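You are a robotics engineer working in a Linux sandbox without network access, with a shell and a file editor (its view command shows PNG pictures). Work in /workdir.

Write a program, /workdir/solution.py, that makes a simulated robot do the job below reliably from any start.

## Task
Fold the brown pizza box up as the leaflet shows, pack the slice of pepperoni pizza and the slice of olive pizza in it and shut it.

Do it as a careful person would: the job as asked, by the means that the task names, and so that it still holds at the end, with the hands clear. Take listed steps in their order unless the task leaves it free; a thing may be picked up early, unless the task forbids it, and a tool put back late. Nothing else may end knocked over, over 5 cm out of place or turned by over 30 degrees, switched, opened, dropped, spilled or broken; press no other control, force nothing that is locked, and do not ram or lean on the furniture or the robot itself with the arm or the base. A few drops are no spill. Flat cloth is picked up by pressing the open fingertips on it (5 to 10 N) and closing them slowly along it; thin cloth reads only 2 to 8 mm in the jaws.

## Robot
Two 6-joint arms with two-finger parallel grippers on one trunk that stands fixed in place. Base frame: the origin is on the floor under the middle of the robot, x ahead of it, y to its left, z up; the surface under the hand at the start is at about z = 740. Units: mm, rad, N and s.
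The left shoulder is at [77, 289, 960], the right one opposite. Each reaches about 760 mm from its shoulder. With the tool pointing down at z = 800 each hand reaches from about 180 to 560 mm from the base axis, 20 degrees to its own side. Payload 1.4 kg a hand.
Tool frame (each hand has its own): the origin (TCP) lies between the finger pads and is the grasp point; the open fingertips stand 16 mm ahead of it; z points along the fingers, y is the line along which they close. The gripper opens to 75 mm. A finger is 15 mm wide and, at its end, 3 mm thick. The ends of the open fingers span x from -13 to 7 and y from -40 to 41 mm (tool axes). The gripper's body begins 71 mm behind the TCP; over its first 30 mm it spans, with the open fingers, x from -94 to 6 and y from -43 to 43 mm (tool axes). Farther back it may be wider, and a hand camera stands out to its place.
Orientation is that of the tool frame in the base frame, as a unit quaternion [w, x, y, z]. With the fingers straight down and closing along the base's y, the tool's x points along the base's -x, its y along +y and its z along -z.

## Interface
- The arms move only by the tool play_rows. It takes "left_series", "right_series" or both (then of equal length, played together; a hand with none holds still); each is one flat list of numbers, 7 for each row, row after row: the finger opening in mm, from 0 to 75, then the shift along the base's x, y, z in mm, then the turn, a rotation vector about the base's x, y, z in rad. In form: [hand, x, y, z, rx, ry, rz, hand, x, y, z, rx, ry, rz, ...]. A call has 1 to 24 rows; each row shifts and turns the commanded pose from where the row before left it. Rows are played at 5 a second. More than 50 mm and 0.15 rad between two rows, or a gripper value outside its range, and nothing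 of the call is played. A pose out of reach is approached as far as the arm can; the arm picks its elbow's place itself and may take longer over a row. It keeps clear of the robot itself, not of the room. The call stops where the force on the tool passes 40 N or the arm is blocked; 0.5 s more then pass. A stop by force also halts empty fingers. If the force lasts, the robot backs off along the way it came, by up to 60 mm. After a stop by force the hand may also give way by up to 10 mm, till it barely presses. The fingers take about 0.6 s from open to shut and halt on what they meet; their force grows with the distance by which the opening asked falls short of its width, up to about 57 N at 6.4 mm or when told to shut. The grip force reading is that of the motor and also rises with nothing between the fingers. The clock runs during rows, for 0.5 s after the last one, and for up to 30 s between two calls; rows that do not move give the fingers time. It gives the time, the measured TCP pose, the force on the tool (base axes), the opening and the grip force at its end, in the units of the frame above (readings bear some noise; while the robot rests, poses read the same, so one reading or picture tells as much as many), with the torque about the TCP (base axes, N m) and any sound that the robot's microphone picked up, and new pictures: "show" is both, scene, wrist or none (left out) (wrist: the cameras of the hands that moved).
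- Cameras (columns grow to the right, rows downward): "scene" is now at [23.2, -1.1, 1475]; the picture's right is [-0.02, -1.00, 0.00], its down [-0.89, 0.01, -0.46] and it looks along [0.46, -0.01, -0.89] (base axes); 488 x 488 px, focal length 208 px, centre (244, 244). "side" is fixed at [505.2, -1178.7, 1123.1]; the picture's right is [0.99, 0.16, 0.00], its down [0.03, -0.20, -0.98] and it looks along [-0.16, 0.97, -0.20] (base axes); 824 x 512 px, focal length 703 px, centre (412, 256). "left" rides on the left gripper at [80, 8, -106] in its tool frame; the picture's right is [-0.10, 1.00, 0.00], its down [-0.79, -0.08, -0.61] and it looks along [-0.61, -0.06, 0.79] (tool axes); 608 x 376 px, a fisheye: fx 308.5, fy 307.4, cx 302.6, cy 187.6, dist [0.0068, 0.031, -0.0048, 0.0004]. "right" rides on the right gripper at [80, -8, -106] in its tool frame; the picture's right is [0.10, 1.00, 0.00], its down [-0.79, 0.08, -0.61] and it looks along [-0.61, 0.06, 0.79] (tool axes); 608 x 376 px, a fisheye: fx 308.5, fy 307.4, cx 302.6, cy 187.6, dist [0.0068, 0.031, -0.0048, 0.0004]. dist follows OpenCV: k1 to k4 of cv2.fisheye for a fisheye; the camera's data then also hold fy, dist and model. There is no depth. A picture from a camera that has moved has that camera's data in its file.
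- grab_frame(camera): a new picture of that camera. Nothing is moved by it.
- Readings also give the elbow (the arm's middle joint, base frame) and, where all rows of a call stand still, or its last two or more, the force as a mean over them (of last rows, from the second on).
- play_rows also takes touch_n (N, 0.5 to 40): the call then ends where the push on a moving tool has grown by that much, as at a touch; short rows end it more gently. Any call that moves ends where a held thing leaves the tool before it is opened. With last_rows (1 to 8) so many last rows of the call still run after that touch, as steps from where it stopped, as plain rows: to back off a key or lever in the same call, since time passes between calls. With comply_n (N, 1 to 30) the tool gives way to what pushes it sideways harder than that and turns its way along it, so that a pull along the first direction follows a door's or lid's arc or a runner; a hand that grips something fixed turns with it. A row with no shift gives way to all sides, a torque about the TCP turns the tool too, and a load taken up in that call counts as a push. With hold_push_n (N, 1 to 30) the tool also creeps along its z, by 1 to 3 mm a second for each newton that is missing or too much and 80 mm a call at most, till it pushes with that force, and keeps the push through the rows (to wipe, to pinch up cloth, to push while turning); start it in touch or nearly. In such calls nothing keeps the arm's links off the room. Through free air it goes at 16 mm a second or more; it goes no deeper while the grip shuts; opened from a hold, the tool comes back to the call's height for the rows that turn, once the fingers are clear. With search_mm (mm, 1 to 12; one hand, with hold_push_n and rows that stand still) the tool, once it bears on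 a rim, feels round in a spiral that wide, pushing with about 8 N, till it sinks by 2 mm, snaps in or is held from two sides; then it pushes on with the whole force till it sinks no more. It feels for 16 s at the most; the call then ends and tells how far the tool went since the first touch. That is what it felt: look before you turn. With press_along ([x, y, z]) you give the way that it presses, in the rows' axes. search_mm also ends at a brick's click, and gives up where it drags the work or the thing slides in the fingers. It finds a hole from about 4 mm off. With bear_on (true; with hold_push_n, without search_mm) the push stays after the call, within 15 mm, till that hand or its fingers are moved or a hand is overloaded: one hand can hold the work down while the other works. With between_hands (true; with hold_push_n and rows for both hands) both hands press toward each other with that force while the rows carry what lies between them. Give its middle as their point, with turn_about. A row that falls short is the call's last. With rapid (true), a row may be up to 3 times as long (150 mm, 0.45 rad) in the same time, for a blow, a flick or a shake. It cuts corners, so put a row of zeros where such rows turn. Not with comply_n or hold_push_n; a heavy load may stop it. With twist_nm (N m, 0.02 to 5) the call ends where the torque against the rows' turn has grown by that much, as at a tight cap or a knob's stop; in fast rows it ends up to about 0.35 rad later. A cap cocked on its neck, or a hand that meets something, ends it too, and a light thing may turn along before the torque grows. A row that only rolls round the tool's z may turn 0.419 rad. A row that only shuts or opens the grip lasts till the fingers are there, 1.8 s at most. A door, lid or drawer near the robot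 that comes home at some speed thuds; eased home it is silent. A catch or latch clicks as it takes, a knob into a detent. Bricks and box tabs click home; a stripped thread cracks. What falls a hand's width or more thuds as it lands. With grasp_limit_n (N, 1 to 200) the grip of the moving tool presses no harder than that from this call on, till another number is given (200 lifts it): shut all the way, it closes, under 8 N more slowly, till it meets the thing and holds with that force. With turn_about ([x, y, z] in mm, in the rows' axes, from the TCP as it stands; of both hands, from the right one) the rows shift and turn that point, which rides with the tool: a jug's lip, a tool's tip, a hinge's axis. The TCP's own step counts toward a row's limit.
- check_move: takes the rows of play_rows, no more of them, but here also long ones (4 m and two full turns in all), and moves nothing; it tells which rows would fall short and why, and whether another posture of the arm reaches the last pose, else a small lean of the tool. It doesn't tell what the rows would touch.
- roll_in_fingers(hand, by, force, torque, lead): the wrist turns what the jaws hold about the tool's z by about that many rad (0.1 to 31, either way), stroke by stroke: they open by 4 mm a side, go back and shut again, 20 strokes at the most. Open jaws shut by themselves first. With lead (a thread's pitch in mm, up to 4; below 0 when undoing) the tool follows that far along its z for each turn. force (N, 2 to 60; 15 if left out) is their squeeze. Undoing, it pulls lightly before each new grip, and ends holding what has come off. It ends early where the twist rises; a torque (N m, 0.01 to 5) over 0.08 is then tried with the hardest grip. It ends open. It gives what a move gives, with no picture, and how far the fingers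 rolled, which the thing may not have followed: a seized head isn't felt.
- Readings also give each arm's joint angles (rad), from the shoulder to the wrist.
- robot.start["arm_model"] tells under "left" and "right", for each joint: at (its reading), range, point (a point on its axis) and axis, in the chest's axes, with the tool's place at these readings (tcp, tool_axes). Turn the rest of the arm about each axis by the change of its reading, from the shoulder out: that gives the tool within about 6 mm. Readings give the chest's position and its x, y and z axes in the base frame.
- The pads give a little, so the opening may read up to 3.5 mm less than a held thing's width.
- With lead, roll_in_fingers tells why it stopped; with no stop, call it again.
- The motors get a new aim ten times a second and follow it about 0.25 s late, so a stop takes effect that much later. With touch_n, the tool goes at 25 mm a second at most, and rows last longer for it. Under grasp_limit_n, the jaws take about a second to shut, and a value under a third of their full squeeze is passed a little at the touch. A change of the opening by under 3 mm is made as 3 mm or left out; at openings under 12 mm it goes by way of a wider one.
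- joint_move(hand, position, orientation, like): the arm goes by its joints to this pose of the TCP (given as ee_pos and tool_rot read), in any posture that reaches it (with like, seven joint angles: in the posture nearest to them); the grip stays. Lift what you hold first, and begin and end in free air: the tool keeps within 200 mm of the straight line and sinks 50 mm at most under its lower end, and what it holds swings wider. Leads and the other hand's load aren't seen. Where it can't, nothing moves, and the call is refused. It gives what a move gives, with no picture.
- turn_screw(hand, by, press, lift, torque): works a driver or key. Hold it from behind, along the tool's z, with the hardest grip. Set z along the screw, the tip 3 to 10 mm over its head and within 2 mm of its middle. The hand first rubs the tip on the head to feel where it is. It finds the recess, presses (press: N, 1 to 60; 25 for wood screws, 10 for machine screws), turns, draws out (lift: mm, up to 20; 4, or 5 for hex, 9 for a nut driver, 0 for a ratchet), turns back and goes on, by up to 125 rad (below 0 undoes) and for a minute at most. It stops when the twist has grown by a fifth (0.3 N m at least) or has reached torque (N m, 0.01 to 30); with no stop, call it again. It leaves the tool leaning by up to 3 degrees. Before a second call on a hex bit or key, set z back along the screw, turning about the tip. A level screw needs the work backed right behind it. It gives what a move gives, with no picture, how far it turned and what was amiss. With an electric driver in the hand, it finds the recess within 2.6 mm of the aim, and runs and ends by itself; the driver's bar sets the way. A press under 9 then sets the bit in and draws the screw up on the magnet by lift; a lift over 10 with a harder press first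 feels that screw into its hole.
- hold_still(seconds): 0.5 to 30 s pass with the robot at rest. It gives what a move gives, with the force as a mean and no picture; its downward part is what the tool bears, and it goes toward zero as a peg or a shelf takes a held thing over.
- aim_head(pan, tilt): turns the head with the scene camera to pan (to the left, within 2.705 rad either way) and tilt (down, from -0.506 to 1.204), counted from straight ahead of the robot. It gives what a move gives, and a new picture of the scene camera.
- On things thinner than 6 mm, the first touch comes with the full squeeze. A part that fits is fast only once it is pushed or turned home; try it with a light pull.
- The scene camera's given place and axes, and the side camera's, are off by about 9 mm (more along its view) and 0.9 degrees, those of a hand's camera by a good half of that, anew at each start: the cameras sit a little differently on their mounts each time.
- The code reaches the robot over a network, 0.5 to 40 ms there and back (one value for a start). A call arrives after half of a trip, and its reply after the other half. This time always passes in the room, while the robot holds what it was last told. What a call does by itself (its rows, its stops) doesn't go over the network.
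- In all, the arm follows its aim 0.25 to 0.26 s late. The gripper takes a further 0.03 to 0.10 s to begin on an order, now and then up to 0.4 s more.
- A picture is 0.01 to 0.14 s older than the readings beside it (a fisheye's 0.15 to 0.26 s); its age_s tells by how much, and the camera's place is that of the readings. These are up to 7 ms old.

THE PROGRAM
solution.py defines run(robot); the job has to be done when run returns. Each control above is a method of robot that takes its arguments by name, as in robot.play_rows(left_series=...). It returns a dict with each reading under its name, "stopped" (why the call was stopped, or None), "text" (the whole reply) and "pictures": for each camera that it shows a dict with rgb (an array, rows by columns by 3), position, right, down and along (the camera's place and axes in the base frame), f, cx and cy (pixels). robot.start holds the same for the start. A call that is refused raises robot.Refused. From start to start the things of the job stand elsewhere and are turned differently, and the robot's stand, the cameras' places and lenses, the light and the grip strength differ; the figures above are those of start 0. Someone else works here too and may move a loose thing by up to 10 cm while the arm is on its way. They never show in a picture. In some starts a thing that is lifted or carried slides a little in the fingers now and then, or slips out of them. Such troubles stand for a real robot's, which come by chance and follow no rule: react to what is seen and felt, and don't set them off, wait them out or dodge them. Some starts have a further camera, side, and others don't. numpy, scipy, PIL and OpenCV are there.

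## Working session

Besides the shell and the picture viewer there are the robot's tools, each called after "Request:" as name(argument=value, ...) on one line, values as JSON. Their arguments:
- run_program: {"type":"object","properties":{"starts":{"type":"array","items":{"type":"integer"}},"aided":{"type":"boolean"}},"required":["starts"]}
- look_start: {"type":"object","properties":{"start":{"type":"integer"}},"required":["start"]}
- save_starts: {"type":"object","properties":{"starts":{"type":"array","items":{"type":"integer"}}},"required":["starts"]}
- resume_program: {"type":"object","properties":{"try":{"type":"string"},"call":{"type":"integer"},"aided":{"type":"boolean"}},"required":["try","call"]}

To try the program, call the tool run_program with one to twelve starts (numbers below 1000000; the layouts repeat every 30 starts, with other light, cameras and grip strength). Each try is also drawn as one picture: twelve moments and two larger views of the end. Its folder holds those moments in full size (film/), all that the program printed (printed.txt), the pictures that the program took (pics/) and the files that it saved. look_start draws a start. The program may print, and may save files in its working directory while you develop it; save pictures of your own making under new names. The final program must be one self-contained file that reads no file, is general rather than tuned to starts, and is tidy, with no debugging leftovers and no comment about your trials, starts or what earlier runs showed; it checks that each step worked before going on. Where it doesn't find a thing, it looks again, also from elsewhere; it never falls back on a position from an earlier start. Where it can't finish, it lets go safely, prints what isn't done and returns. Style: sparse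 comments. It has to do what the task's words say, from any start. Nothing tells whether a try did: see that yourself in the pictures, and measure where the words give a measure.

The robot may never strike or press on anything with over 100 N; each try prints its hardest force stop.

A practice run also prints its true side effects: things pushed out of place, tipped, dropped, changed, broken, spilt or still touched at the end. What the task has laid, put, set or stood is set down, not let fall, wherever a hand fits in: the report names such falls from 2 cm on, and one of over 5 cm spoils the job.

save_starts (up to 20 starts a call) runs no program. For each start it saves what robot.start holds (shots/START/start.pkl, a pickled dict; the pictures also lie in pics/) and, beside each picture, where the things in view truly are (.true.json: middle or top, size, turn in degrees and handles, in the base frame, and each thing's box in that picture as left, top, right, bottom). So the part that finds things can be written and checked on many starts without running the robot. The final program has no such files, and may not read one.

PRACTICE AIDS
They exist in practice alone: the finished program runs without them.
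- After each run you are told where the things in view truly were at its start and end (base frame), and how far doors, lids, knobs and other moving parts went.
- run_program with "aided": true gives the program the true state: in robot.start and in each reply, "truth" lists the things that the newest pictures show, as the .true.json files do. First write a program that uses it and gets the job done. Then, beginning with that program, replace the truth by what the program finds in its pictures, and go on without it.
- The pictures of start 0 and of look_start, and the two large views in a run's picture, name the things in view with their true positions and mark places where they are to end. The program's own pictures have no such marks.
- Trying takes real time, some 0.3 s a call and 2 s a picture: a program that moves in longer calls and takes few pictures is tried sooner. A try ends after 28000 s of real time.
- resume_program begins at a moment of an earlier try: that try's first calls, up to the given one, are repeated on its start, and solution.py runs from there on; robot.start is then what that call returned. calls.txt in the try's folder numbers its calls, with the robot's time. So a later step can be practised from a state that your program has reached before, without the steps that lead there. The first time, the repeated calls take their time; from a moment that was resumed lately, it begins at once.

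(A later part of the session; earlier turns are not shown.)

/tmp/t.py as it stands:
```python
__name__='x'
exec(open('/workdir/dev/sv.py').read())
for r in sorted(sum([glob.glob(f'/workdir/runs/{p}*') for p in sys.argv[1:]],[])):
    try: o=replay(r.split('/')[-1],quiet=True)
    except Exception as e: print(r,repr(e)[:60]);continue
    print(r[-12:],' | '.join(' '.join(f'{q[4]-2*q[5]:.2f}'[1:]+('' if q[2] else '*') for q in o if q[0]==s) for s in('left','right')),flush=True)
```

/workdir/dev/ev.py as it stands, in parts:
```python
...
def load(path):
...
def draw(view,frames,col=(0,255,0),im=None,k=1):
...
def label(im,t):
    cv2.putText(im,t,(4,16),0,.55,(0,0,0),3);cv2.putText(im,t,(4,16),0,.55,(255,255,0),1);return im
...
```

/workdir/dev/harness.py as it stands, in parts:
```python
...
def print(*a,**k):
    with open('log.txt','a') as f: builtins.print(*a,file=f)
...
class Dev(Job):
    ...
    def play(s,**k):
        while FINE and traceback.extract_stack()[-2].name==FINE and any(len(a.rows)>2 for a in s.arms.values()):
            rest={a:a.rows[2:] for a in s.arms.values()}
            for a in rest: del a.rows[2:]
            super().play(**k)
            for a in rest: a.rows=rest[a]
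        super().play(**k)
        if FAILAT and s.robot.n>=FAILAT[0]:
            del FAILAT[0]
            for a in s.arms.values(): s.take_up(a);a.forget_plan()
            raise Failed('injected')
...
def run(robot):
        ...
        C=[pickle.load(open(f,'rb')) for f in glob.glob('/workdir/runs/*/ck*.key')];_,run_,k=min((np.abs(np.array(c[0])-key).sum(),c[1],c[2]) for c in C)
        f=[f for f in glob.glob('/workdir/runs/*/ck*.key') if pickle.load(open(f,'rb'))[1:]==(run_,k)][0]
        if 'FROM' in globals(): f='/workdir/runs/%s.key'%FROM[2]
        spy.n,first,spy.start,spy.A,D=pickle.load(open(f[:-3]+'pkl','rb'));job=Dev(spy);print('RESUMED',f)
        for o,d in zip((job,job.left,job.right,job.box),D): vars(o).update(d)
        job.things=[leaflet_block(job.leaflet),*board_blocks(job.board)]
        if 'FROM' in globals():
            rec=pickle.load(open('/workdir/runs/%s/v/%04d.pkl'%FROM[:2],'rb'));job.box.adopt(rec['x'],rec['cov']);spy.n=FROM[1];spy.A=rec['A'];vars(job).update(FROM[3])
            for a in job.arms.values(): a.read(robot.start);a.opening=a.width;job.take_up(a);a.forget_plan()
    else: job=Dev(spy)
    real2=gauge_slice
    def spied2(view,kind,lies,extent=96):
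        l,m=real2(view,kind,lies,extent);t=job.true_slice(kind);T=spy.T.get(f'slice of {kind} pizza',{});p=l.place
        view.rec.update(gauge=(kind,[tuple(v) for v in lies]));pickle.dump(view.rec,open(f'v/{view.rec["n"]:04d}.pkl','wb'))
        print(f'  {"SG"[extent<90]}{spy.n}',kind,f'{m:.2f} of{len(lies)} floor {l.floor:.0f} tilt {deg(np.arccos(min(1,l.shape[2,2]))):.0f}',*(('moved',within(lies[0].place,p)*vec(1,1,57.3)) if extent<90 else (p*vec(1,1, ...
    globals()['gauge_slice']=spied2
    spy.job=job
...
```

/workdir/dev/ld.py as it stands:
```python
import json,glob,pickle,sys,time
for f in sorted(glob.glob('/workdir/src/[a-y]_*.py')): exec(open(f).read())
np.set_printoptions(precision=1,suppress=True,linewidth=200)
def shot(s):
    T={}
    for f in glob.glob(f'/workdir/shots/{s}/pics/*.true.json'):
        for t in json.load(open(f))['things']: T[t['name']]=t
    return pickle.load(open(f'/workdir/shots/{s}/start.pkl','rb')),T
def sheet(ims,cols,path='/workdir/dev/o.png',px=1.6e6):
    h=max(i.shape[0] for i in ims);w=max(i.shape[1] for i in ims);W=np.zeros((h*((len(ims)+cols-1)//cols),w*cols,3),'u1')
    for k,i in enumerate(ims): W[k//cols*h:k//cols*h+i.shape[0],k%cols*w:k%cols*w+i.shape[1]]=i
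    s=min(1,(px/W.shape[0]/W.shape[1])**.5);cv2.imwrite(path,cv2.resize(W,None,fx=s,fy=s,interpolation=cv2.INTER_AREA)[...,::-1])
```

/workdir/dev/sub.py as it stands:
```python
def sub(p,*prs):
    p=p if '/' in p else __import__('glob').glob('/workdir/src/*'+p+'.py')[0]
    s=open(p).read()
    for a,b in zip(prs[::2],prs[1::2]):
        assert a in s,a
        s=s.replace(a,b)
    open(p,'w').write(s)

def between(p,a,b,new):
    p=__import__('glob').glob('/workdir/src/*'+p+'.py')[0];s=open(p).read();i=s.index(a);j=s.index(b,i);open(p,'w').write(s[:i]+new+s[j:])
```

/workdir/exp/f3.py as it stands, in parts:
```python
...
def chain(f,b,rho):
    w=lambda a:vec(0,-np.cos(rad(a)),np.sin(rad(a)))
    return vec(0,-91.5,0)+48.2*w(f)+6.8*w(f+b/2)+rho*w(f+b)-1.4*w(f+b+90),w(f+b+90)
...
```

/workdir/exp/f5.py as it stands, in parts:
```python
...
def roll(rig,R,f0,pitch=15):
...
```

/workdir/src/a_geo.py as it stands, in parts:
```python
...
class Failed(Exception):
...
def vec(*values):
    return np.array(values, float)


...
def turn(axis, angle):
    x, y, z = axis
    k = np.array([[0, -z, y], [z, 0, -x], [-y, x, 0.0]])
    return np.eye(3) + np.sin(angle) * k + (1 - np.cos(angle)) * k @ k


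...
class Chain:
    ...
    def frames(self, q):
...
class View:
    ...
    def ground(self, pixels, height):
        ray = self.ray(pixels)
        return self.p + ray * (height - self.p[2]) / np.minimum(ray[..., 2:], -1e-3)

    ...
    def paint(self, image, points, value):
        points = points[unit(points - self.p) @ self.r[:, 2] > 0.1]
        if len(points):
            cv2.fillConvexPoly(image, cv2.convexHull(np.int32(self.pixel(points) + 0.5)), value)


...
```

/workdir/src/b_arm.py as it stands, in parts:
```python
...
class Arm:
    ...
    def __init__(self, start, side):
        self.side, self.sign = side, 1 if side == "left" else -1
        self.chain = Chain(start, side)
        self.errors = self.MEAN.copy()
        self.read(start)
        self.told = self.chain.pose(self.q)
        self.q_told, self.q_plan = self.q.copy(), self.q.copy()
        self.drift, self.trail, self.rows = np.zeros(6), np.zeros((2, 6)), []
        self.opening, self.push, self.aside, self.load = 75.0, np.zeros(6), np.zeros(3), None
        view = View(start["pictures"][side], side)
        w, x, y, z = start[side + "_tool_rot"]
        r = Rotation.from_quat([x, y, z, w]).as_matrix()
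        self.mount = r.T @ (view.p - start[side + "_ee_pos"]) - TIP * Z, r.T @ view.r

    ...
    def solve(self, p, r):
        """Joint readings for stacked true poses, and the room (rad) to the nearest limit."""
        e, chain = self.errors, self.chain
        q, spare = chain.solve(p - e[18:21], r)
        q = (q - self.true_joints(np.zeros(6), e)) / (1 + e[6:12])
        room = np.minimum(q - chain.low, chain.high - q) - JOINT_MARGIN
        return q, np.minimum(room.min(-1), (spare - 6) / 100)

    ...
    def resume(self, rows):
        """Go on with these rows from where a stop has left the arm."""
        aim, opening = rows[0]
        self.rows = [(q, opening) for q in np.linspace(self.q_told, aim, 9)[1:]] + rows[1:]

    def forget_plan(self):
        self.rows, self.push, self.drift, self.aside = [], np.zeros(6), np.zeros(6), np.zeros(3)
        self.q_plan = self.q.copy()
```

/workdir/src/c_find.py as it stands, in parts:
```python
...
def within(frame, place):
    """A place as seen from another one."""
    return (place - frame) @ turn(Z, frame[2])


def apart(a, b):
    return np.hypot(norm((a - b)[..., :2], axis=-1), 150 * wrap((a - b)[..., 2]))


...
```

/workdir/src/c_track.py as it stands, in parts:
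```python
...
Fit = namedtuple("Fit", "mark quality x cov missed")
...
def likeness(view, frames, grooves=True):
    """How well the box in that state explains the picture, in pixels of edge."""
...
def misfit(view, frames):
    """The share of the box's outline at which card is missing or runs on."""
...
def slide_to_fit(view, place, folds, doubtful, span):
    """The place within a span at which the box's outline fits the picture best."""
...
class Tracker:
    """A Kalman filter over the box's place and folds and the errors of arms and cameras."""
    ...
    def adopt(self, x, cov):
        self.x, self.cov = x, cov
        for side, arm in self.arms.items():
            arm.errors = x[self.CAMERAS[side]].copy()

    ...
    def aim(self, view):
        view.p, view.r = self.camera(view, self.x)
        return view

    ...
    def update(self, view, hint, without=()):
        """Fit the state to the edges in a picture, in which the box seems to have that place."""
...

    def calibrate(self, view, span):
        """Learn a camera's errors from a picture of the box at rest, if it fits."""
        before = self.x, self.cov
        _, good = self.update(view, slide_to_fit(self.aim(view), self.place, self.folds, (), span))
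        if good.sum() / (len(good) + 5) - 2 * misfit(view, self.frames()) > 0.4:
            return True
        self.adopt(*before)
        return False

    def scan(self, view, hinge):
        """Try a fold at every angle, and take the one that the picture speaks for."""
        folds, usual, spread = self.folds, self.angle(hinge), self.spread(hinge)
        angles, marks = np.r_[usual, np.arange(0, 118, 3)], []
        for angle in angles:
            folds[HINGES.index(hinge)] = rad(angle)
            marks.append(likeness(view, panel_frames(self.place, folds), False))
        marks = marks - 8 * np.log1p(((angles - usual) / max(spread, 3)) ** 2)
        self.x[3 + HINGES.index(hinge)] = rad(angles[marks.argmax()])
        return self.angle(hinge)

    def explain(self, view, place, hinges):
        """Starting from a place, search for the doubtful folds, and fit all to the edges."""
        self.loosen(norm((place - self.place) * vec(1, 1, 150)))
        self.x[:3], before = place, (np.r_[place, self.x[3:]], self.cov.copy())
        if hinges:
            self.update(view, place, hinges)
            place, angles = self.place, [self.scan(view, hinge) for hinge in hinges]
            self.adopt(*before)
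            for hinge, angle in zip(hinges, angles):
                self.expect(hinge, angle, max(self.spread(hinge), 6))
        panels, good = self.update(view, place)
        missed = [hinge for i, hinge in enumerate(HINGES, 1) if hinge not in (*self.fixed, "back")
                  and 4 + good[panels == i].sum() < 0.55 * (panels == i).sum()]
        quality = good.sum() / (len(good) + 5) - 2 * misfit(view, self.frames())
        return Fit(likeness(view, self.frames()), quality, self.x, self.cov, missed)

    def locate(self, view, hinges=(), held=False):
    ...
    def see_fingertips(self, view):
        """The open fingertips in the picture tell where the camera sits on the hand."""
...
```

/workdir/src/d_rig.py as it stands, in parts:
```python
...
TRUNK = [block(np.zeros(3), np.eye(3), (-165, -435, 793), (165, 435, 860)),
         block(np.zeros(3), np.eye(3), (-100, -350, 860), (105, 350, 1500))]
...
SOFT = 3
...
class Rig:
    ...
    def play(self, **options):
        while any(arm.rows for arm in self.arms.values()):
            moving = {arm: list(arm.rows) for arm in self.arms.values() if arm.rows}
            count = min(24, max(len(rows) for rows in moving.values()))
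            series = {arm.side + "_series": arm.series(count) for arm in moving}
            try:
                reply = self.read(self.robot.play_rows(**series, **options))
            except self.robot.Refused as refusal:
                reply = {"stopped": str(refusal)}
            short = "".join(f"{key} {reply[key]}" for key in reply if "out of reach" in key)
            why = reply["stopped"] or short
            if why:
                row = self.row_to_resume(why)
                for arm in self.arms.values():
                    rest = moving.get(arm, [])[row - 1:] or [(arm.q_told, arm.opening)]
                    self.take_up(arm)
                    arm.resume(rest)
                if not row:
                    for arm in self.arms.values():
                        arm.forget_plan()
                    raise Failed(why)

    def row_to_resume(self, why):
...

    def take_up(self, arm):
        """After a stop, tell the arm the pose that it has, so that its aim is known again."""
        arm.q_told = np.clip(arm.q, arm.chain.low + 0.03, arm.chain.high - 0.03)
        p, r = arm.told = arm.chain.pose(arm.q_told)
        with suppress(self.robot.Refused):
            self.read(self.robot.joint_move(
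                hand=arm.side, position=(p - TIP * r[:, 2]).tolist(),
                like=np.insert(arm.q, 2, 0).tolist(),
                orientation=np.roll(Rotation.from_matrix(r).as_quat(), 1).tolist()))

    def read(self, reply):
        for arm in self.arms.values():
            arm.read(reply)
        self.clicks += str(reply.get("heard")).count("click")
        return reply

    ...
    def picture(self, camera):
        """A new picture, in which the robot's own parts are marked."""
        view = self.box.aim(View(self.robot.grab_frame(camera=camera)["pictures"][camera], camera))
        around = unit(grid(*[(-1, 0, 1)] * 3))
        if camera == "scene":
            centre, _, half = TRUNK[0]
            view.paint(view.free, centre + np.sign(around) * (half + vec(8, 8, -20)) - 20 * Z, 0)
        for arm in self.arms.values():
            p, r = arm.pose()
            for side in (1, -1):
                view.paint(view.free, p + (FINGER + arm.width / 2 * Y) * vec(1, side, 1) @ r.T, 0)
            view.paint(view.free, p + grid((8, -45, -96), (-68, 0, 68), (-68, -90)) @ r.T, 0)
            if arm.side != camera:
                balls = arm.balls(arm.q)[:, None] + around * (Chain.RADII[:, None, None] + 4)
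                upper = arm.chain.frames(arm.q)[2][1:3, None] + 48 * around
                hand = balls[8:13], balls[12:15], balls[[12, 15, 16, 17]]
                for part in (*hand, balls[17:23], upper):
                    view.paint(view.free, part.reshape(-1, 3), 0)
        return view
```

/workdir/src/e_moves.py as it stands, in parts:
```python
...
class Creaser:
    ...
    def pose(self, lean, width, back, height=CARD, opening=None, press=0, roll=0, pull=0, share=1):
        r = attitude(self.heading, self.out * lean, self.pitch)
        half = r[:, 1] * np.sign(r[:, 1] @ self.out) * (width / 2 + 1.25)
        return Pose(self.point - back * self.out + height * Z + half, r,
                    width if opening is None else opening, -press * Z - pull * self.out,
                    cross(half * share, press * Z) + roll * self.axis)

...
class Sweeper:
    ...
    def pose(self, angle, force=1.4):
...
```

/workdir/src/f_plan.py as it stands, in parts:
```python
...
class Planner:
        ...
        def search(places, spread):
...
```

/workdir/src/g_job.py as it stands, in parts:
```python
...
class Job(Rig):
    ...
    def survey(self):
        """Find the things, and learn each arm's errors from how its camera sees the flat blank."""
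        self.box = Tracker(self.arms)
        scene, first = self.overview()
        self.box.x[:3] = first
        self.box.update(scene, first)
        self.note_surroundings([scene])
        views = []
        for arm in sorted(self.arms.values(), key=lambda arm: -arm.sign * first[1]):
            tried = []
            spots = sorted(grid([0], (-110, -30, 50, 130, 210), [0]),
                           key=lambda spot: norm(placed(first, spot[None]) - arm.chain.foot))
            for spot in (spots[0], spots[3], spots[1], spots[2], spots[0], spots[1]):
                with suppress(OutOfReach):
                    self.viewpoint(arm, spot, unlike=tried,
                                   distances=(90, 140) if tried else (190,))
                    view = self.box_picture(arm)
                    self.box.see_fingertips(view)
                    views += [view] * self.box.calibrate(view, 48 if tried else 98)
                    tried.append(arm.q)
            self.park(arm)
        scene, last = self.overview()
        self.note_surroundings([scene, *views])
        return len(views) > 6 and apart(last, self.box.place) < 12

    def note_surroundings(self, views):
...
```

```bash
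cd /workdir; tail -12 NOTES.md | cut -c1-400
```

```text
(no output)
```

```bash
cd /workdir && for r in runs/*; do s=$(grep -m1 -o "^SOFT = .*" $r/solution.py 2>/dev/null); n=$(grep -E " nip:" $r/log.txt 2>/dev/null | grep -o "w[0-9.]* g[0-9.]*" | tr '\n' ' ' | sed 's/ g/\//g;s/w//g'); [ -n "$n" ] && echo "${r#runs/} $s $n"; done | cut -c1-170 | tail -62
```

```text
111_start223 SOFT = 4 60.0/0.1 56.0/0.1 52.0/0.0 48.0/0.1 45.0/0.0 39.2/4.0 75.0/0.0 42.2/0.6 38.8/1.5 75.0/0.0 38.8/1.7 36.2/4.5 75.0/0.0 36.2/4.0 60.0/0.0 57.0/0.0 54.0
115_start215 SOFT = 3 47.6/3.0 47.6/2.6 46.2/2.1 46.2/2.5 46.9/3.2 46.9/2.8 46.6/3.1 46.6/2.8 45.0/5.3 45.0/5.3 46.8/3.6 46.8/3.0 43.6/6.3 43.6/6.8 49.2/1.6 44.5/3.7 47.3
115_start223 SOFT = 3 47.6/2.5 47.6/2.0 46.4/2.5 46.4/2.0 45.8/4.1 45.8/4.1 44.6/3.9 44.6/4.2 47.2/2.4 47.2/2.5 45.8/2.4 45.8/2.1 46.2/2.8 46.2/3.5 45.2/3.2 45.2/3.4 46.8
115_start227 SOFT = 3 35.3/8.1 35.3/7.1 36.4/5.1 36.4/4.7 36.7/5.5 36.7/5.2 37.0/3.4 37.0/3.4 36.4/5.7 36.4/5.9 35.6/7.6 35.6/7.6 37.5/3.3 37.2/3.5 37.0/4.1 37.0/3.8 36.7
115_start232 SOFT = 3 45.0/3.6 45.0/3.3 43.4/5.0 43.4/4.8 46.0/3.2 46.0/3.2 45.8/3.0 45.8/2.2 44.7/5.6 44.7/5.8 44.5/3.5 44.5/3.7 45.8/2.6 45.8/2.7 44.7/3.9 44.7/4.0 43.4
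116_start211 SOFT = 3 40.3/6.4 40.3/6.3 39.7/5.9 39.8/6.0 43.0/2.0 38.9/4.8 75.0/0.1 38.7/2.6 38.7/2.6 41.4/3.8 41.4/3.8 40.3/3.6 40.3/2.7 40.8/4.6 40.8/5.0 40.6/4.2 40.6
116_start220 SOFT = 3 42.8/6.8 42.9/7.7 47.5/1.9 47.5/1.8 46.3/3.4 46.3/3.4 46.9/2.1 46.9/1.6 45.8/4.2 45.8/3.9 44.7/4.7 44.7/4.0 43.7/6.2 43.8/6.6 44.5/3.7 44.5/3.3 45.3
116_start229 SOFT = 3 47.6/2.9 47.6/2.6 46.2/2.9 46.2/2.5 45.8/2.9 45.8/2.7 44.8/3.1 44.8/3.6 45.5/2.6 45.5/2.7 44.4/4.6 44.4/4.0 47.2/2.7 47.2/2.0 46.9/3.2 46.9/3.1 45.5
116_start233 SOFT = 3 41.3/5.0 41.3/4.6 42.9/2.9 42.9/2.7 41.8/4.6 41.8/5.2 42.6/3.4 42.6/3.1 42.4/3.4 42.4/3.5 43.0/3.6 43.0/3.0 43.7/2.4 43.7/2.7 40.2/5.4 40.2/5.4 42.9
117_start212 SOFT = 3 48.0/3.7 48.0/3.7 0.0/2.6 45.6/2.6 42.1/4.8 34.7/7.2 35.1/6.6 
117_start215 SOFT = 3 34.6/7.0 34.8/7.5 0.0/11.5 34.9/3.0 34.9/2.9 48.4/2.3 48.4/2.1 0.0/24.6 48.6/2.2 48.6/2.3 48.5/2.2 44.7/4.7 44.7/4.8 
117_start219 SOFT = 3 36.4/5.6 36.4/5.3 48.3/2.4 48.3/2.8 48.3/2.8 44.5/6.0 44.5/5.9 0.0/14.0 
117_start223 SOFT = 3 38.4/6.2 38.4/6.4 44.0/4.3 44.0/4.4 
117_start226 SOFT = 3 44.9/3.4 44.9/2.9 42.2/1.5 38.8/4.1 44.9/0.1 38.4/3.1 38.4/2.4 39.8/3.4 39.8/2.8 
117_start228 SOFT = 3 40.1/4.7 40.3/4.9 45.4/2.4 41.6/2.4 41.6/2.4 42.6/5.5 42.6/5.1 
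117_start234 SOFT = 3 41.9/2.4 41.9/3.4 45.1/3.7 45.1/4.8 
117_start235 SOFT = 3 40.5/2.7 40.5/2.7 0.0/0.2 38.4/4.8 38.4/4.5 45.6/4.9 45.6/5.0 
117_start236 SOFT = 3 45.3/1.5 41.4/2.0 0.0/33.6 35.7/7.8 39.0/2.6 41.1/5.4 41.1/4.9 
117_start237 SOFT = 3 38.6/5.6 38.6/5.4 41.5/2.9 41.5/2.9 
117_start238 SOFT = 3 42.8/3.7 42.7/2.9 42.7/2.4 0.4/0.0 45.5/3.6 45.5/3.4 0.0/45.6 48.8/3.0 48.8/3.6 0.0/6.3 42.3/3.1 42.1/2.0 0.0/18.2 40.9/3.8 40.9/4.0 49.5/1.9 43.9/7
117_start239 SOFT = 3 36.3/7.0 36.6/6.8 47.4/4.3 47.4/4.5 
118_start223 SOFT = 3 37.2/6.0 37.2/6.0 0.2/0.1 15.2/6.3 15.2/6.3 41.4/5.0 41.4/5.3 43.2/6.8 43.6/6.2 0.0/40.3 47.6/3.2 47.6/3.5 
119_start240 SOFT = 3 40.6/4.8 40.6/5.0 43.9/4.0 43.9/4.2 
119_start241 SOFT = 3 42.7/2.8 42.6/3.1 43.3/5.0 43.3/4.7 
119_start242 SOFT = 3 45.0/5.0 45.0/4.7 37.1/3.8 37.1/3.8 
119_start243 SOFT = 3 40.6/1.9 40.6/2.0 48.3/1.8 44.5/5.8 
119_start244 SOFT = 3 38.9/6.4 38.9/6.0 45.4/5.0 45.4/5.0 
119_start245 SOFT = 3 40.1/2.9 40.1/3.2 48.2/3.5 48.2/3.6 
119_start246 SOFT = 3 42.3/5.1 42.3/5.2 47.9/3.9 47.9/3.9 
119_start247 SOFT = 3 40.1/2.7 40.1/2.3 45.6/2.9 45.6/3.0 0.0/0.0 47.6/1.6 38.9/6.9 
119_start248 SOFT = 3 39.1/1.9 35.7/5.0 35.7/5.3 38.6/3.6 38.6/3.1 38.6/3.4 39.5/3.1 39.5/3.2 39.5/2.8 32.3/6.6 32.3/7.2 32.3/6.7 38.6/2.6 35.0/3.1 34.8/2.5 42.2/3.0 39.5
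119_start249 SOFT = 3 42.6/2.3 38.6/6.6 48.1/2.9 48.1/3.1 
119_start250 SOFT = 3 39.1/6.0 39.1/6.0 40.3/7.1 40.3/8.3 
119_start251 SOFT = 3 39.2/5.5 39.2/6.0 44.1/5.1 44.1/5.5 
```

```bash
cd /workdir && cp -r src old/src_119 && cat dev/sub.py dev/ev.py && cat > /tmp/p.py <<'EOF'
exec(open('/workdir/dev/sub.py').read())
sub('rig','SOFT = 3','SOFT = 1.8')
sub('rig','''                    self.take_up(arm)
                    arm.resume(rest)
                if not row:
                    for arm in self.arms.values():
                        arm.forget_plan()
                    raise Failed(why)
''','''                    self.take_up(arm, arm.q)
                    if arm.adrift and short and row:
                        self.take_up(arm, rest[0][0])
                    arm.resume(rest)
                if not row:
                    for arm in self.arms.values():
                        arm.forget_plan()
                    raise Failed(why)
        for arm in self.arms.values():
            if arm.adrift and not (arm.push.any() or arm.aside.any()):
                self.take_up(arm, arm.q_told)
''')
sub('rig','''    def take_up(self, arm):
        """After a stop, tell the arm the pose that it has, so that its aim is known again."""
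        arm.q_told = np.clip(arm.q, arm.chain.low + 0.03, arm.chain.high - 0.03)
        p, r = arm.told = arm.chain.pose(arm.q_told)
''','''    def take_up(self, arm, q):
        """After a stop, tell the arm a pose outright, so that its aim is known again."""
        arm.q_told, arm.adrift = np.clip(q, arm.chain.low + 0.03, arm.chain.high - 0.03), True
        p, r = arm.told = arm.chain.pose(arm.q_told)
''')
sub('rig','''                orientation=np.roll(Rotation.from_matrix(r).as_quat(), 1).tolist()))
''','''                orientation=np.roll(Rotation.from_matrix(r).as_quat(), 1).tolist()))
            arm.adrift = False
''')
sub('arm','''        self.told = self.chain.pose(self.q)
''','''        self.told, self.adrift = self.chain.pose(self.q), False
''')
EOF
python3 /tmp/p.py; sed -i 's/s.take_up(a);/s.take_up(a,a.q);/;s/job.take_up(a);/job.take_up(a,a.q);/' dev/harness.py; grep -n "take_up" dev/*.py | cut -c1-120
```

```text
def sub(p,*prs):
    p=p if '/' in p else __import__('glob').glob('/workdir/src/*'+p+'.py')[0]
    s=open(p).read()
    for a,b in zip(prs[::2],prs[1::2]):
        assert a in s,a
        s=s.replace(a,b)
    open(p,'w').write(s)

def between(p,a,b,new):
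    p=__import__('glob').glob('/workdir/src/*'+p+'.py')[0];s=open(p).read();i=s.index(a);j=s.index(b,i);open(p,'w').write(s[:i]+new+s[j:])
"""Offline access to recorded pictures."""
import os;os.environ['OMP_NUM_THREADS']=os.environ['OPENBLAS_NUM_THREADS']='1'
exec(open('/workdir/dev/ld.py').read())
cv2.setNumThreads(1)
def short(n): return n if isinstance(n,str) else ''.join(w[0] for w in n[0].split())+('+' if n[1]>0 else '-')
class Fake:
    class Refused(Exception): pass
    def play_rows(s,**k): return {}
    def grab_frame(s,camera): return {'pictures':{camera:s.pic}}
_J={}
def job_of(run):
    if run not in _J:
        f=Fake();f.start=pickle.load(open(sorted(glob.glob(run+'/ck*.pkl') or glob.glob('/workdir/runs/*'+run[run.rindex('_'):]+'/ck*.pkl'))[0],'rb'))[2];_J[run]=Job(f)
    return _J[run]
def load(path):
    if not path.endswith('pkl'):
        a,b,c=path.split(':');path=f'/workdir/runs/{int(a):03d}_start{b}/v/{int(c):04d}.pkl'
    rec=pickle.load(open(path,'rb'));job=job_of(path[:path.index('/v/')])
    rec['id']=':'.join(str(int(v)) for v in re.findall(r'(\d+)_start(\d+)/v/(\d+)',path)[0])
    job.robot.pic=dict(rec['pic'],rgb=cv2.imread(path[:-4]+'_'+rec['cam']+'.jpg')[...,::-1].copy())
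    job.box.adopt(rec['x'].copy(),rec['cov'].copy())
    for k,(q,d,w) in rec['arms'].items(): a=job.arms[k];a.q=a.q_plan=q;a.drift=d;a.width=w
    job.board=rec.get('board')
    if job.board is None:
        run=path[:path.index('/v/')];job.board=pickle.load(open(sorted(glob.glob(run+'/ck*.pkl') or glob.glob('/workdir/runs/*'+run[run.rindex('_'):]+'/ck*.pkl'))[0],'rb'))[4][0]['board']
    job.box.fixed=rec.get('fixed',set());job.still_picture=lambda a:job.picture(a.side)
    return job,job.picture('scene') if rec['cam']=='scene' else job.box_picture(job.arms[rec['cam']]),rec
def draw(view,frames,col=(0,255,0),im=None,k=1):
    im=cv2.resize(view.rgb,None,fx=k,fy=k,interpolation=cv2.INTER_CUBIC) if im is None else im
    for j,(name,(p,r)) in enumerate(frames.items()):
        o=p+PANELS[name][3]@r.T
        for a,b in zip(o,np.roll(o,-1,0)):
            P=a+(b-a)*np.linspace(0,1,int(norm(b-a)/3)+2)[:,None];h=cast(frames,view.p,unit(P-view.p));h[:,j]=np.inf
            for u in view.pixel(P[h.min(1)>norm(P-view.p,axis=1)-2]):
                if view.inside(u,0): u=((u+.5)*k).astype(int);im[u[1]:u[1]+2,u[0]:u[0]+2]=col
    return im
def label(im,t):
    cv2.putText(im,t,(4,16),0,.55,(0,0,0),3);cv2.putText(im,t,(4,16),0,.55,(255,255,0),1);return im
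def paths(pat='06[1-4]*'): return sorted(glob.glob(f'/workdir/runs/{pat}/v/*.pkl'))
def ck(run,i):
    n,first,start,A,D=pickle.load(open(f'/workdir/runs/{run}/ck{i}.pkl','rb'));f=Fake();f.start=start;job=Job(f)
    for o,d in zip((job,job.left,job.right,job.box),D): vars(o).update(d)
    return job
def relook(i,k=1):
    job,v,rec=load(i);job.box.fixed=rec.get('fixed',set());f0=job.box.frames();im=draw(v,f0,(0,128,255),k=k)
    w=job.box.locate(v,rec['hinges'] or (),rec.get('held',False));x=job.box.x
    e=' '.join(f'{short(h)}={a:.0f}{job.box.angle(h)-a:+.0f}' for h,a in rec['live'].items() if abs(job.box.angle(h)-a)>4)
    print(i,f'{w:.2f}',None if rec['place'] is None else np.round((job.box.place-rec['place']-rec['offset'])*vec(1,1,57.3),1),e)
    return label(draw(v,job.box.frames(),im=im,k=k) if w>.3 else im,i)
dev/harness.py:55:            for a in s.arms.values(): s.take_up(a,a.q);a.forget_plan()
dev/harness.py:144:            for a in job.arms.values(): a.read(robot.start);a.opening=a.width;job.take_up(a,a.q);a.fo
```

```bash
cd /workdir && export OMP_NUM_THREADS=1 && cat dev/ld.py && (python3 /tmp/t.py 119 > /tmp/before.txt 2>&1 &) ; sleep 3; cat > /tmp/p.py <<'EOF'
exec(open('/workdir/dev/sub.py').read())
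sub('rig','''        if camera == "scene":
            centre, _, half = TRUNK[0]
            view.paint(view.free, centre + np.sign(around) * (half + vec(8, 8, -20)) - 20 * Z, 0)
''','''        rows, cols = view.free.shape
        pixels = np.stack(np.meshgrid(np.arange(2, cols, 4), np.arange(2, rows, 4)), -1)
        beside = [(np.abs(view.ground(pixels, z)[..., :2]) > TRUNK[0][2][:2] + 8).any(-1)
                  for z in (793, 820)]
        view.free = cv2.resize(np.all(beside, 0).astype("u1"), (cols, rows))
''')
EOF
python3 /tmp/p.py; python3 /tmp/t.py 119; cat /tmp/before.txt
```

```text
import json,glob,pickle,sys,time
for f in sorted(glob.glob('/workdir/src/[a-y]_*.py')): exec(open(f).read())
np.set_printoptions(precision=1,suppress=True,linewidth=200)
def shot(s):
    T={}
    for f in glob.glob(f'/workdir/shots/{s}/pics/*.true.json'):
        for t in json.load(open(f))['things']: T[t['name']]=t
    return pickle.load(open(f'/workdir/shots/{s}/start.pkl','rb')),T
def sheet(ims,cols,path='/workdir/dev/o.png',px=1.6e6):
    h=max(i.shape[0] for i in ims);w=max(i.shape[1] for i in ims);W=np.zeros((h*((len(ims)+cols-1)//cols),w*cols,3),'u1')
    for k,i in enumerate(ims): W[k//cols*h:k//cols*h+i.shape[0],k%cols*w:k%cols*w+i.shape[1]]=i
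    s=min(1,(px/W.shape[0]/W.shape[1])**.5);cv2.imwrite(path,cv2.resize(W,None,fx=s,fy=s,interpolation=cv2.INTER_AREA)[...,::-1])
119_start240 .87 .87 .83* .80* .76 .73* | .83* .71 .81* .86 .77 .86
119_start241 .92 .85 .86* .83* .68* .84 | .85 .90 .86 .88 .83 .89
119_start242 .94 .79 .89 .93 .88 .88 | .91 .90* .90 .86 .84 .88
119_start243 .92* .78* .87 .92 .92 .83* | .87 .90 .85 .89 .89
119_start244 .93 .82 .86 .88* .92 .85 | .89 .93 .90 .92* .88 .82
119_start245 .94 .84 .93 .86 .83* .92 | .92 .88 .91* .94 .91* .92
119_start246 .92 .92 .82 .92 .88* .77 | .88 .85 .81* .89 .91 .92
119_start247 .92 .88 .80* .83 .89* .85 | .90* .92 .87 .94 .88 .92
119_start248 .91 .77 .80* .66 .85* .69* | .77* .89 .80 .83 .76 .76
119_start249 .76 .44 .73 .78 .88* .65 | .84 .76* .82* .91 .89 .80
119_start250 .91 .91 .84* .87* .90* .84* | .89* .53* .93 .84* .86 .93*
119_start251 .92 .85 .79* .91 .89* .83 | .95* .50 .49 .11 .22* .09
119_start240 .26 .52 .58* .69* .37 .63* | .79* .31 .81* .55 .77 .86
119_start241 .84 .85 .86* .85* .68* .84 | .86 .90 .86 .88 .83 .89
119_start242 .94 .79 .89 .93 .88 .88 | .91 .90* .90 .86 .84 .88
119_start243 .92* .78* .87 .92 .92 .83* | .87 .90 .85 .89 .89
119_start244 .93 .82 .86 .88* .92 .85 | .89 .93 .90 .92* .88 .82
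119_start245 .94 .84 .93 .86 .83* .92 | .92 .88 .91* .94 .91* .92
119_start246 .92 .92 .82 .92 .88* .77 | .88 .85 .81* .89 .91 .92
119_start247 .92 .88 .80* .83 .89* .85 | .90* .92 .87 .94 .88 .92
119_start248 .54 .53 .77* .27 .85* .66* | .75* .73 .55 .75 .76 .76
119_start249 .67 .47 .73 .71 .79* .64 | .84 .74* .82* .91 .89 .80
119_start250 .91 .91 .84* .87* .90* .84* | .89* .53* .93 .84* .86 .93*
119_start251 .92 .85 .79* .91 .89* .83 | .95* .50 .49 .11 .22* .09
```

```bash
cd /workdir && export OMP_NUM_THREADS=1 && cat > /tmp/t2.py <<'EOF'
exec(open('/workdir/dev/ev.py').read())
ims=[]
for run,side,k in (('119_start249','left',1),('119_start250','right',1),('119_start251','right',1)):
    P=[p for p in sorted(glob.glob(f'/workdir/runs/{run}/v/*.pkl'))[:16] if pickle.load(open(p,'rb'))['cam']==side]
    job,v,rec=load(P[k]);b=job.box;b.see_fingertips(v);before=b.x.copy(),b.cov.copy()
    im=draw(b.aim(v),b.frames(),(0,128,255))
    h=slide_to_fit(b.aim(v),b.place,b.folds,(),48);print(rec['id'],within(b.place,h)*vec(1,1,57))
    best=None
    for d in (0*X,None,12*Y,-12*Y,12*X,-12*X):
        b.adopt(before[0].copy(),before[1].copy())
        hint=b.place if d is None else h+turn(Z,h[2])@d
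        _,good=b.update(v,hint);q=good.sum()/(len(good)+5)-2*misfit(v,b.frames())
        dd=b.x-before[0];print('  ',d,len(good),round(q,2),round(misfit(v,b.frames()),2),round(likeness(v,b.frames())),round(dd@np.linalg.solve(before[1]+1e-14*np.eye(77),dd),1))
        if best is None: im=draw(v,b.frames(),(255,0,0),im=im)
        if best is None or q>best[0]: best=q,b.frames(),v.p,v.r
    v.p,v.r=best[2:];ims.append(label(draw(v,best[1],im=im),rec['id']))
sheet(ims,2,'/tmp/m.png')
EOF
python3 /tmp/t2.py
```

```text
119:249:10 [-13.2 -33.1  -1.1]
   [0. 0. 0.] 326 0.45 0.06 12900 10.2
   None 327 0.79 0.02 13427 6.3
   [ 0. 12.  0.] 326 0.45 0.06 12898 10.0
   [ -0. -12.  -0.] 326 0.31 0.1 12814 26.7
   [12.  0.  0.] 326 0.4 0.08 12823 32.8
   [-12.  -0.  -0.] 326 0.45 0.06 12899 10.3
119:250:32 [-5.9  8.5 -1.5]
   [0. 0. 0.] 244 0.53 0.09 17903 0.8
   None 236 0.81 0.03 18190 4.3
   [ 0. 12.  0.] 259 0.17 0.16 17426 36.9
   [ -0. -12.  -0.] 236 0.81 0.03 18188 4.3
   [12.  0.  0.] 239 0.8 0.03 18192 3.1
   [-12.  -0.  -0.] 236 0.81 0.03 18190 4.3
119:251:32 [ -6.3 -68.1   4.1]
   [0. 0. 0.] 277 0.49 0.03 14412 6.7
   None 313 0.91 0.02 14931 31.3
   [ 0. 12.  0.] 275 0.49 0.03 14406 6.5
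   [ -0. -12.  -0.] 275 0.48 0.03 14404 6.4
   [12.  0.  0.] 279 0.49 0.03 14413 7.1
   [-12.  -0.  -0.] 277 0.48 0.03 14406 6.7
```

View /tmp/m.png

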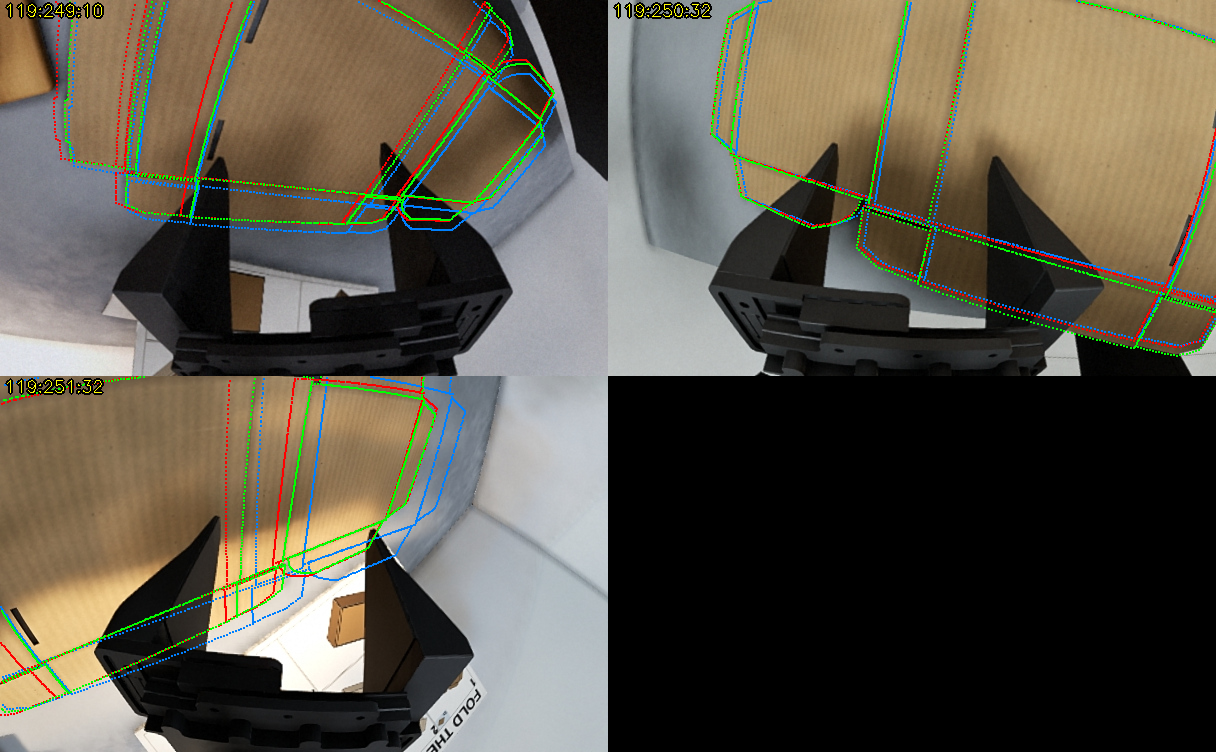

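```bash
cd /workdir && export OMP_NUM_THREADS=1 && cat > /tmp/p.py <<'EOF'
exec(open('/workdir/dev/sub.py').read())
between('track','    def calibrate(self, view, span):','    def scan(self','''    def calibrate(self, view, span):
        """Learn a camera's errors from a picture of the box at rest, if it fits."""
        before, fits = (self.x, self.cov), []
        slid = slide_to_fit(self.aim(view), self.place, self.folds, (), span)
        for hint in np.linspace(self.place, slid, 3):
            _, good = self.update(view, hint)
            fits.append((self.quality(view, good), self.x, self.cov))
            self.adopt(*before)
        quality, *fit = max(fits, key=lambda fit: fit[0])
        self.adopt(*(fit if quality > 0.55 else before))
        self.aim(view)
        return bool(quality > 0.55)

    def quality(self, view, good):
        return good.sum() / (len(good) + 5) - 2 * misfit(view, self.frames())

''')
sub('track','''        quality = good.sum() / (len(good) + 5) - 2 * misfit(view, self.frames())
        return Fit(likeness(view, self.frames()), quality, self.x, self.cov, missed)
''','''        return Fit(likeness(view, self.frames()), self.quality(view, good), self.x, self.cov, missed)
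''')
EOF
python3 /tmp/p.py; awk 'length>100' src/*.py
cat > dev/sv.py <<'EOF'
"""Replay whole surveys offline with the present code: sv.py RUNPREFIX..."""
import sys;exec(open('/workdir/dev/ev.py').read())
def replay(run):
    P=sorted(glob.glob(f'{run}/v/*.pkl'));out=[];state=None
    n0=int(re.search(r'STEP 1 call (\d+)',open(f'{run}/log.txt').read())[1])
    for p in P:
        if int(p[-8:-4])>n0: break
        job,v,rec=load(p);b=job.box
        if rec['cam']=='scene': continue
        if state: b.adopt(*state)
        first=not any(o[0]==rec['cam'] for o in out);tips=b.see_fingertips(v);Q=[]
        b.quality=lambda view,good:Q.append(Tracker.quality(b,view,good)) or Q[-1]
        ok=b.calibrate(v,98 if first else 48);del b.quality
        out.append((rec['cam'],f'{max(Q):.2f}'[1:]+('' if ok else '!')+('<' if max(Q)>Q[-1]+0.1 else '')));state=b.x.copy(),b.cov.copy()
    return out
for r in sorted(sum([glob.glob(f'/workdir/runs/{p}*') for p in sys.argv[1:]],[])):
    try: o=replay(r)
    except Exception as e: print(r,repr(e)[:60]);continue
    print(r[-12:],' | '.join(' '.join(q[1] for q in o if q[0]==s) for s in('left','right')),flush=True)
EOF
(python3 dev/sv.py 092 104 > /tmp/a.txt &); time python3 dev/sv.py 117 119; sleep 5; cat /tmp/a.txt
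```

```text
        return Fit(likeness(view, self.frames()), self.quality(view, good), self.x, self.cov, missed)
117_start212 .91 .84 .91 .91 .90 .91 | .87 .92 .85 .93 .84 .94
117_start215 .93 .86 .94 .89 .89 .88 | .92 .91 .89 .93 .91 .92
117_start219 .78 .85 .78 .91 .91 .84 | .85 .83 .84 .89 .89 .82
117_start223 .90 .87 .91 .87 .84 .93 | .85 .88 .86 .91 .87 .84
117_start226 .91 .88 .87 .90 .89 .90 | .91 .90 .82 .88 .83 .87
117_start228 .92 .93 .89 .87 .93 .87 | .92 .84 .87 .88 .88
117_start234 .93 .92 .90 .77 .93 .89 | .92 .91 .85 .90 .91 .91
117_start235 .92 .84 .91 .92 .92 .93 | .88 .91 .90 .91 .79 .90
117_start236 .93 .81 .93 .85 .94 .92 | .92 .91 .86 .93 .85 .93
117_start237 .87 .82 .89 .70 .88 .91 | .89 .88 .85 .80 .81 .91
117_start238 .93 .85 .90 .92 .86 .86 | .88 .91 .69 .84 .84 .88
117_start239 .75 .86 .93 .86 .86 .86 | .90 .90 .89 .42! .71 .86
119_start240 .86 .86 .82 .82 .78 .73 | .82 .73 .81 .85 .76 .85
119_start241 .91 .84 .87 .85 .69 .86 | .85 .89 .87 .89 .83 .88
119_start242 .94 .80 .91 .93 .87 .89 | .91 .89 .91 .85 .86 .90
119_start243 .91 .78 .87 .92 .92 .83 | .87 .91 .85 .88 .91
119_start244 .92 .80 .86 .86 .92 .84 | .91 .92 .89 .92 .88 .83
119_start245 .93 .85 .92 .87 .82 .93 | .93 .93 .91 .93 .92 .93
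119_start246 .91 .92 .84 .90 .87 .81 | .88 .88 .85 .89 .91 .92
119_start247 .91 .88 .80 .82 .90 .84 | .89 .93 .87 .94 .89 .91
119_start248 .91 .77 .80 .67 .85 .68 | .77 .90 .79 .84 .80 .79
119_start249 .76 .80< .71 .84 .87 .80 | .84 .78 .83 .91 .88 .81
119_start250 .91 .93 .85 .88 .90 .83 | .88 .81< .92 .84 .86 .94
119_start251 .93 .85 .80 .90 .87 .84 | .94< .90 .84 .78 .86 .92
092_start110 .89 .90 .91 .89 .90 .92 | .91 .83 .88 .82 .87
092_start111 .89 .94 .88 .90 .88 .85 | .90 .87 .92 .90 .92
092_start112 .94 .87 .91 .83 .92 .82 | .90 .91 .90 .93 .87 .93
092_start113 .89 .91 .82 .94 .92 .86 | .87 .90 .86 .92 .91 .91
092_start114 .94 .83 .91 .85 .92 .88 | .89 .91 .84 .90 .79 .91
092_start115 .92 .84< .91 .91 .92 .93 | .86 .89 .90 .91 .76 .90
092_start116 .94 .83 .91 .84 .94 .91 | .89 .93 .82 .91 .83 .90
092_start117 .84 .84 .86 .73 .81 .87 | .84 .86 .84< .81 .84 .91
092_start118 .93 .85 .91 .93 .86 .86 | .89 .88 .66 .83 .86 .91
092_start119 .80 .85 .93 .90 .88 .87 | .92 .91 .90 .91 .85 .89
092_start129 .79 .87 .75 .88 .91 .77 | .82 .81 .87 .86 .87 .87
092_start131 .93 .93 .77 .92 .82 .91 | .93 .89 .89 .89 .91 .89
104_start222 .81 .85< .86 .57 .86 .92 | .88 .91 .90 .90 .93 .91
104_start223 .91 .87 .91 .87 .84 .92 | .87 .88 .85 .91 .89 .85
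104_start224 .90 .86 .86 .80 .93 .89 | .88 .89 .93 .92 .92 .86
104_start225 .94 .84 .91 .94 .90 .90 | .87 .86 .88 .86 .83 .83
104_start226 .91 .89 .87 .91 .91 .90 | .91 .90 .82 .88 .83 .86
104_start227 .83 .80 .79 .91 .91 .86 | .82 .86 .84 .86 .85 .89
104_start228 .91 .93 .89 .87 .93 .86 | .90 .85 .89 .87 .89
104_start229 .88 .91 .87 .91 .87 .89 | .90 .91 .90 .91
104_start230 .93 .93 .91 .89 .94 .93 | .83 .82 .89 .79 .92
104_start231 .90 .94 .85 .91 .86 .86 | .88 .90 .89 .93
104_start232 .92 .83 .92 .81 .90 .79 | .85 .91 .93 .85 .87 .90
104_start233 .91 .82 .91 .93 .86 .85 | .88 .91 .84 .91 .83 .89
real	1m29.589s
user	1m22.884s
sys	0m5.858s
```

```bash
cd /workdir && export OMP_NUM_THREADS=1 && cat > /tmp/p.py <<'EOF'
exec(open('/workdir/dev/sub.py').read())
sub('track','''        return Fit(likeness(view, self.frames()), self.quality(view, good), self.x, self.cov, missed)
''','''        mark = likeness(view, self.frames())
        return Fit(mark, self.quality(view, good), self.x, self.cov, missed)
''','quality > 0.55','quality > 0.6')
sub('job','''        return len(views) > 6 and apart(last, self.box.place) < 12
''','''        fewest = min(sum(view.name == side for view in views) for side in self.arms)
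        return len(views) > 6 and fewest > 2 and apart(last, self.box.place) < 12
''')
EOF
python3 /tmp/p.py
grep -n "MOVED\|  box " runs/119_start249/log.txt | cut -c1-200; grep -c MOVED runs/11[79]_*/log.txt runs/104*/log.txt | grep -v ":0"
```

```text
36:  box [304.5  75.   11.1] board [ 297.7 -236.4  121.6] leaflet [657.2 173.2 843.2] edge 194.0 [-1.  0.  0.]
111:! 120 MOVED leaflet [525.4 193.7  -0.2] [ 824.5 -252.4    0. ]
230:! 232 MOVED leaflet [ 824.5 -252.4    0. ] [551.7 189.5  -0. ]
320:! 316 MOVED leaflet [551.7 189.5  -0. ] [ 823.3 -237.     0. ]
runs/117_start212/log.txt:1
runs/117_start235/log.txt:1
runs/117_start237/log.txt:1
runs/119_start249/log.txt:3
runs/119_start251/log.txt:3
```

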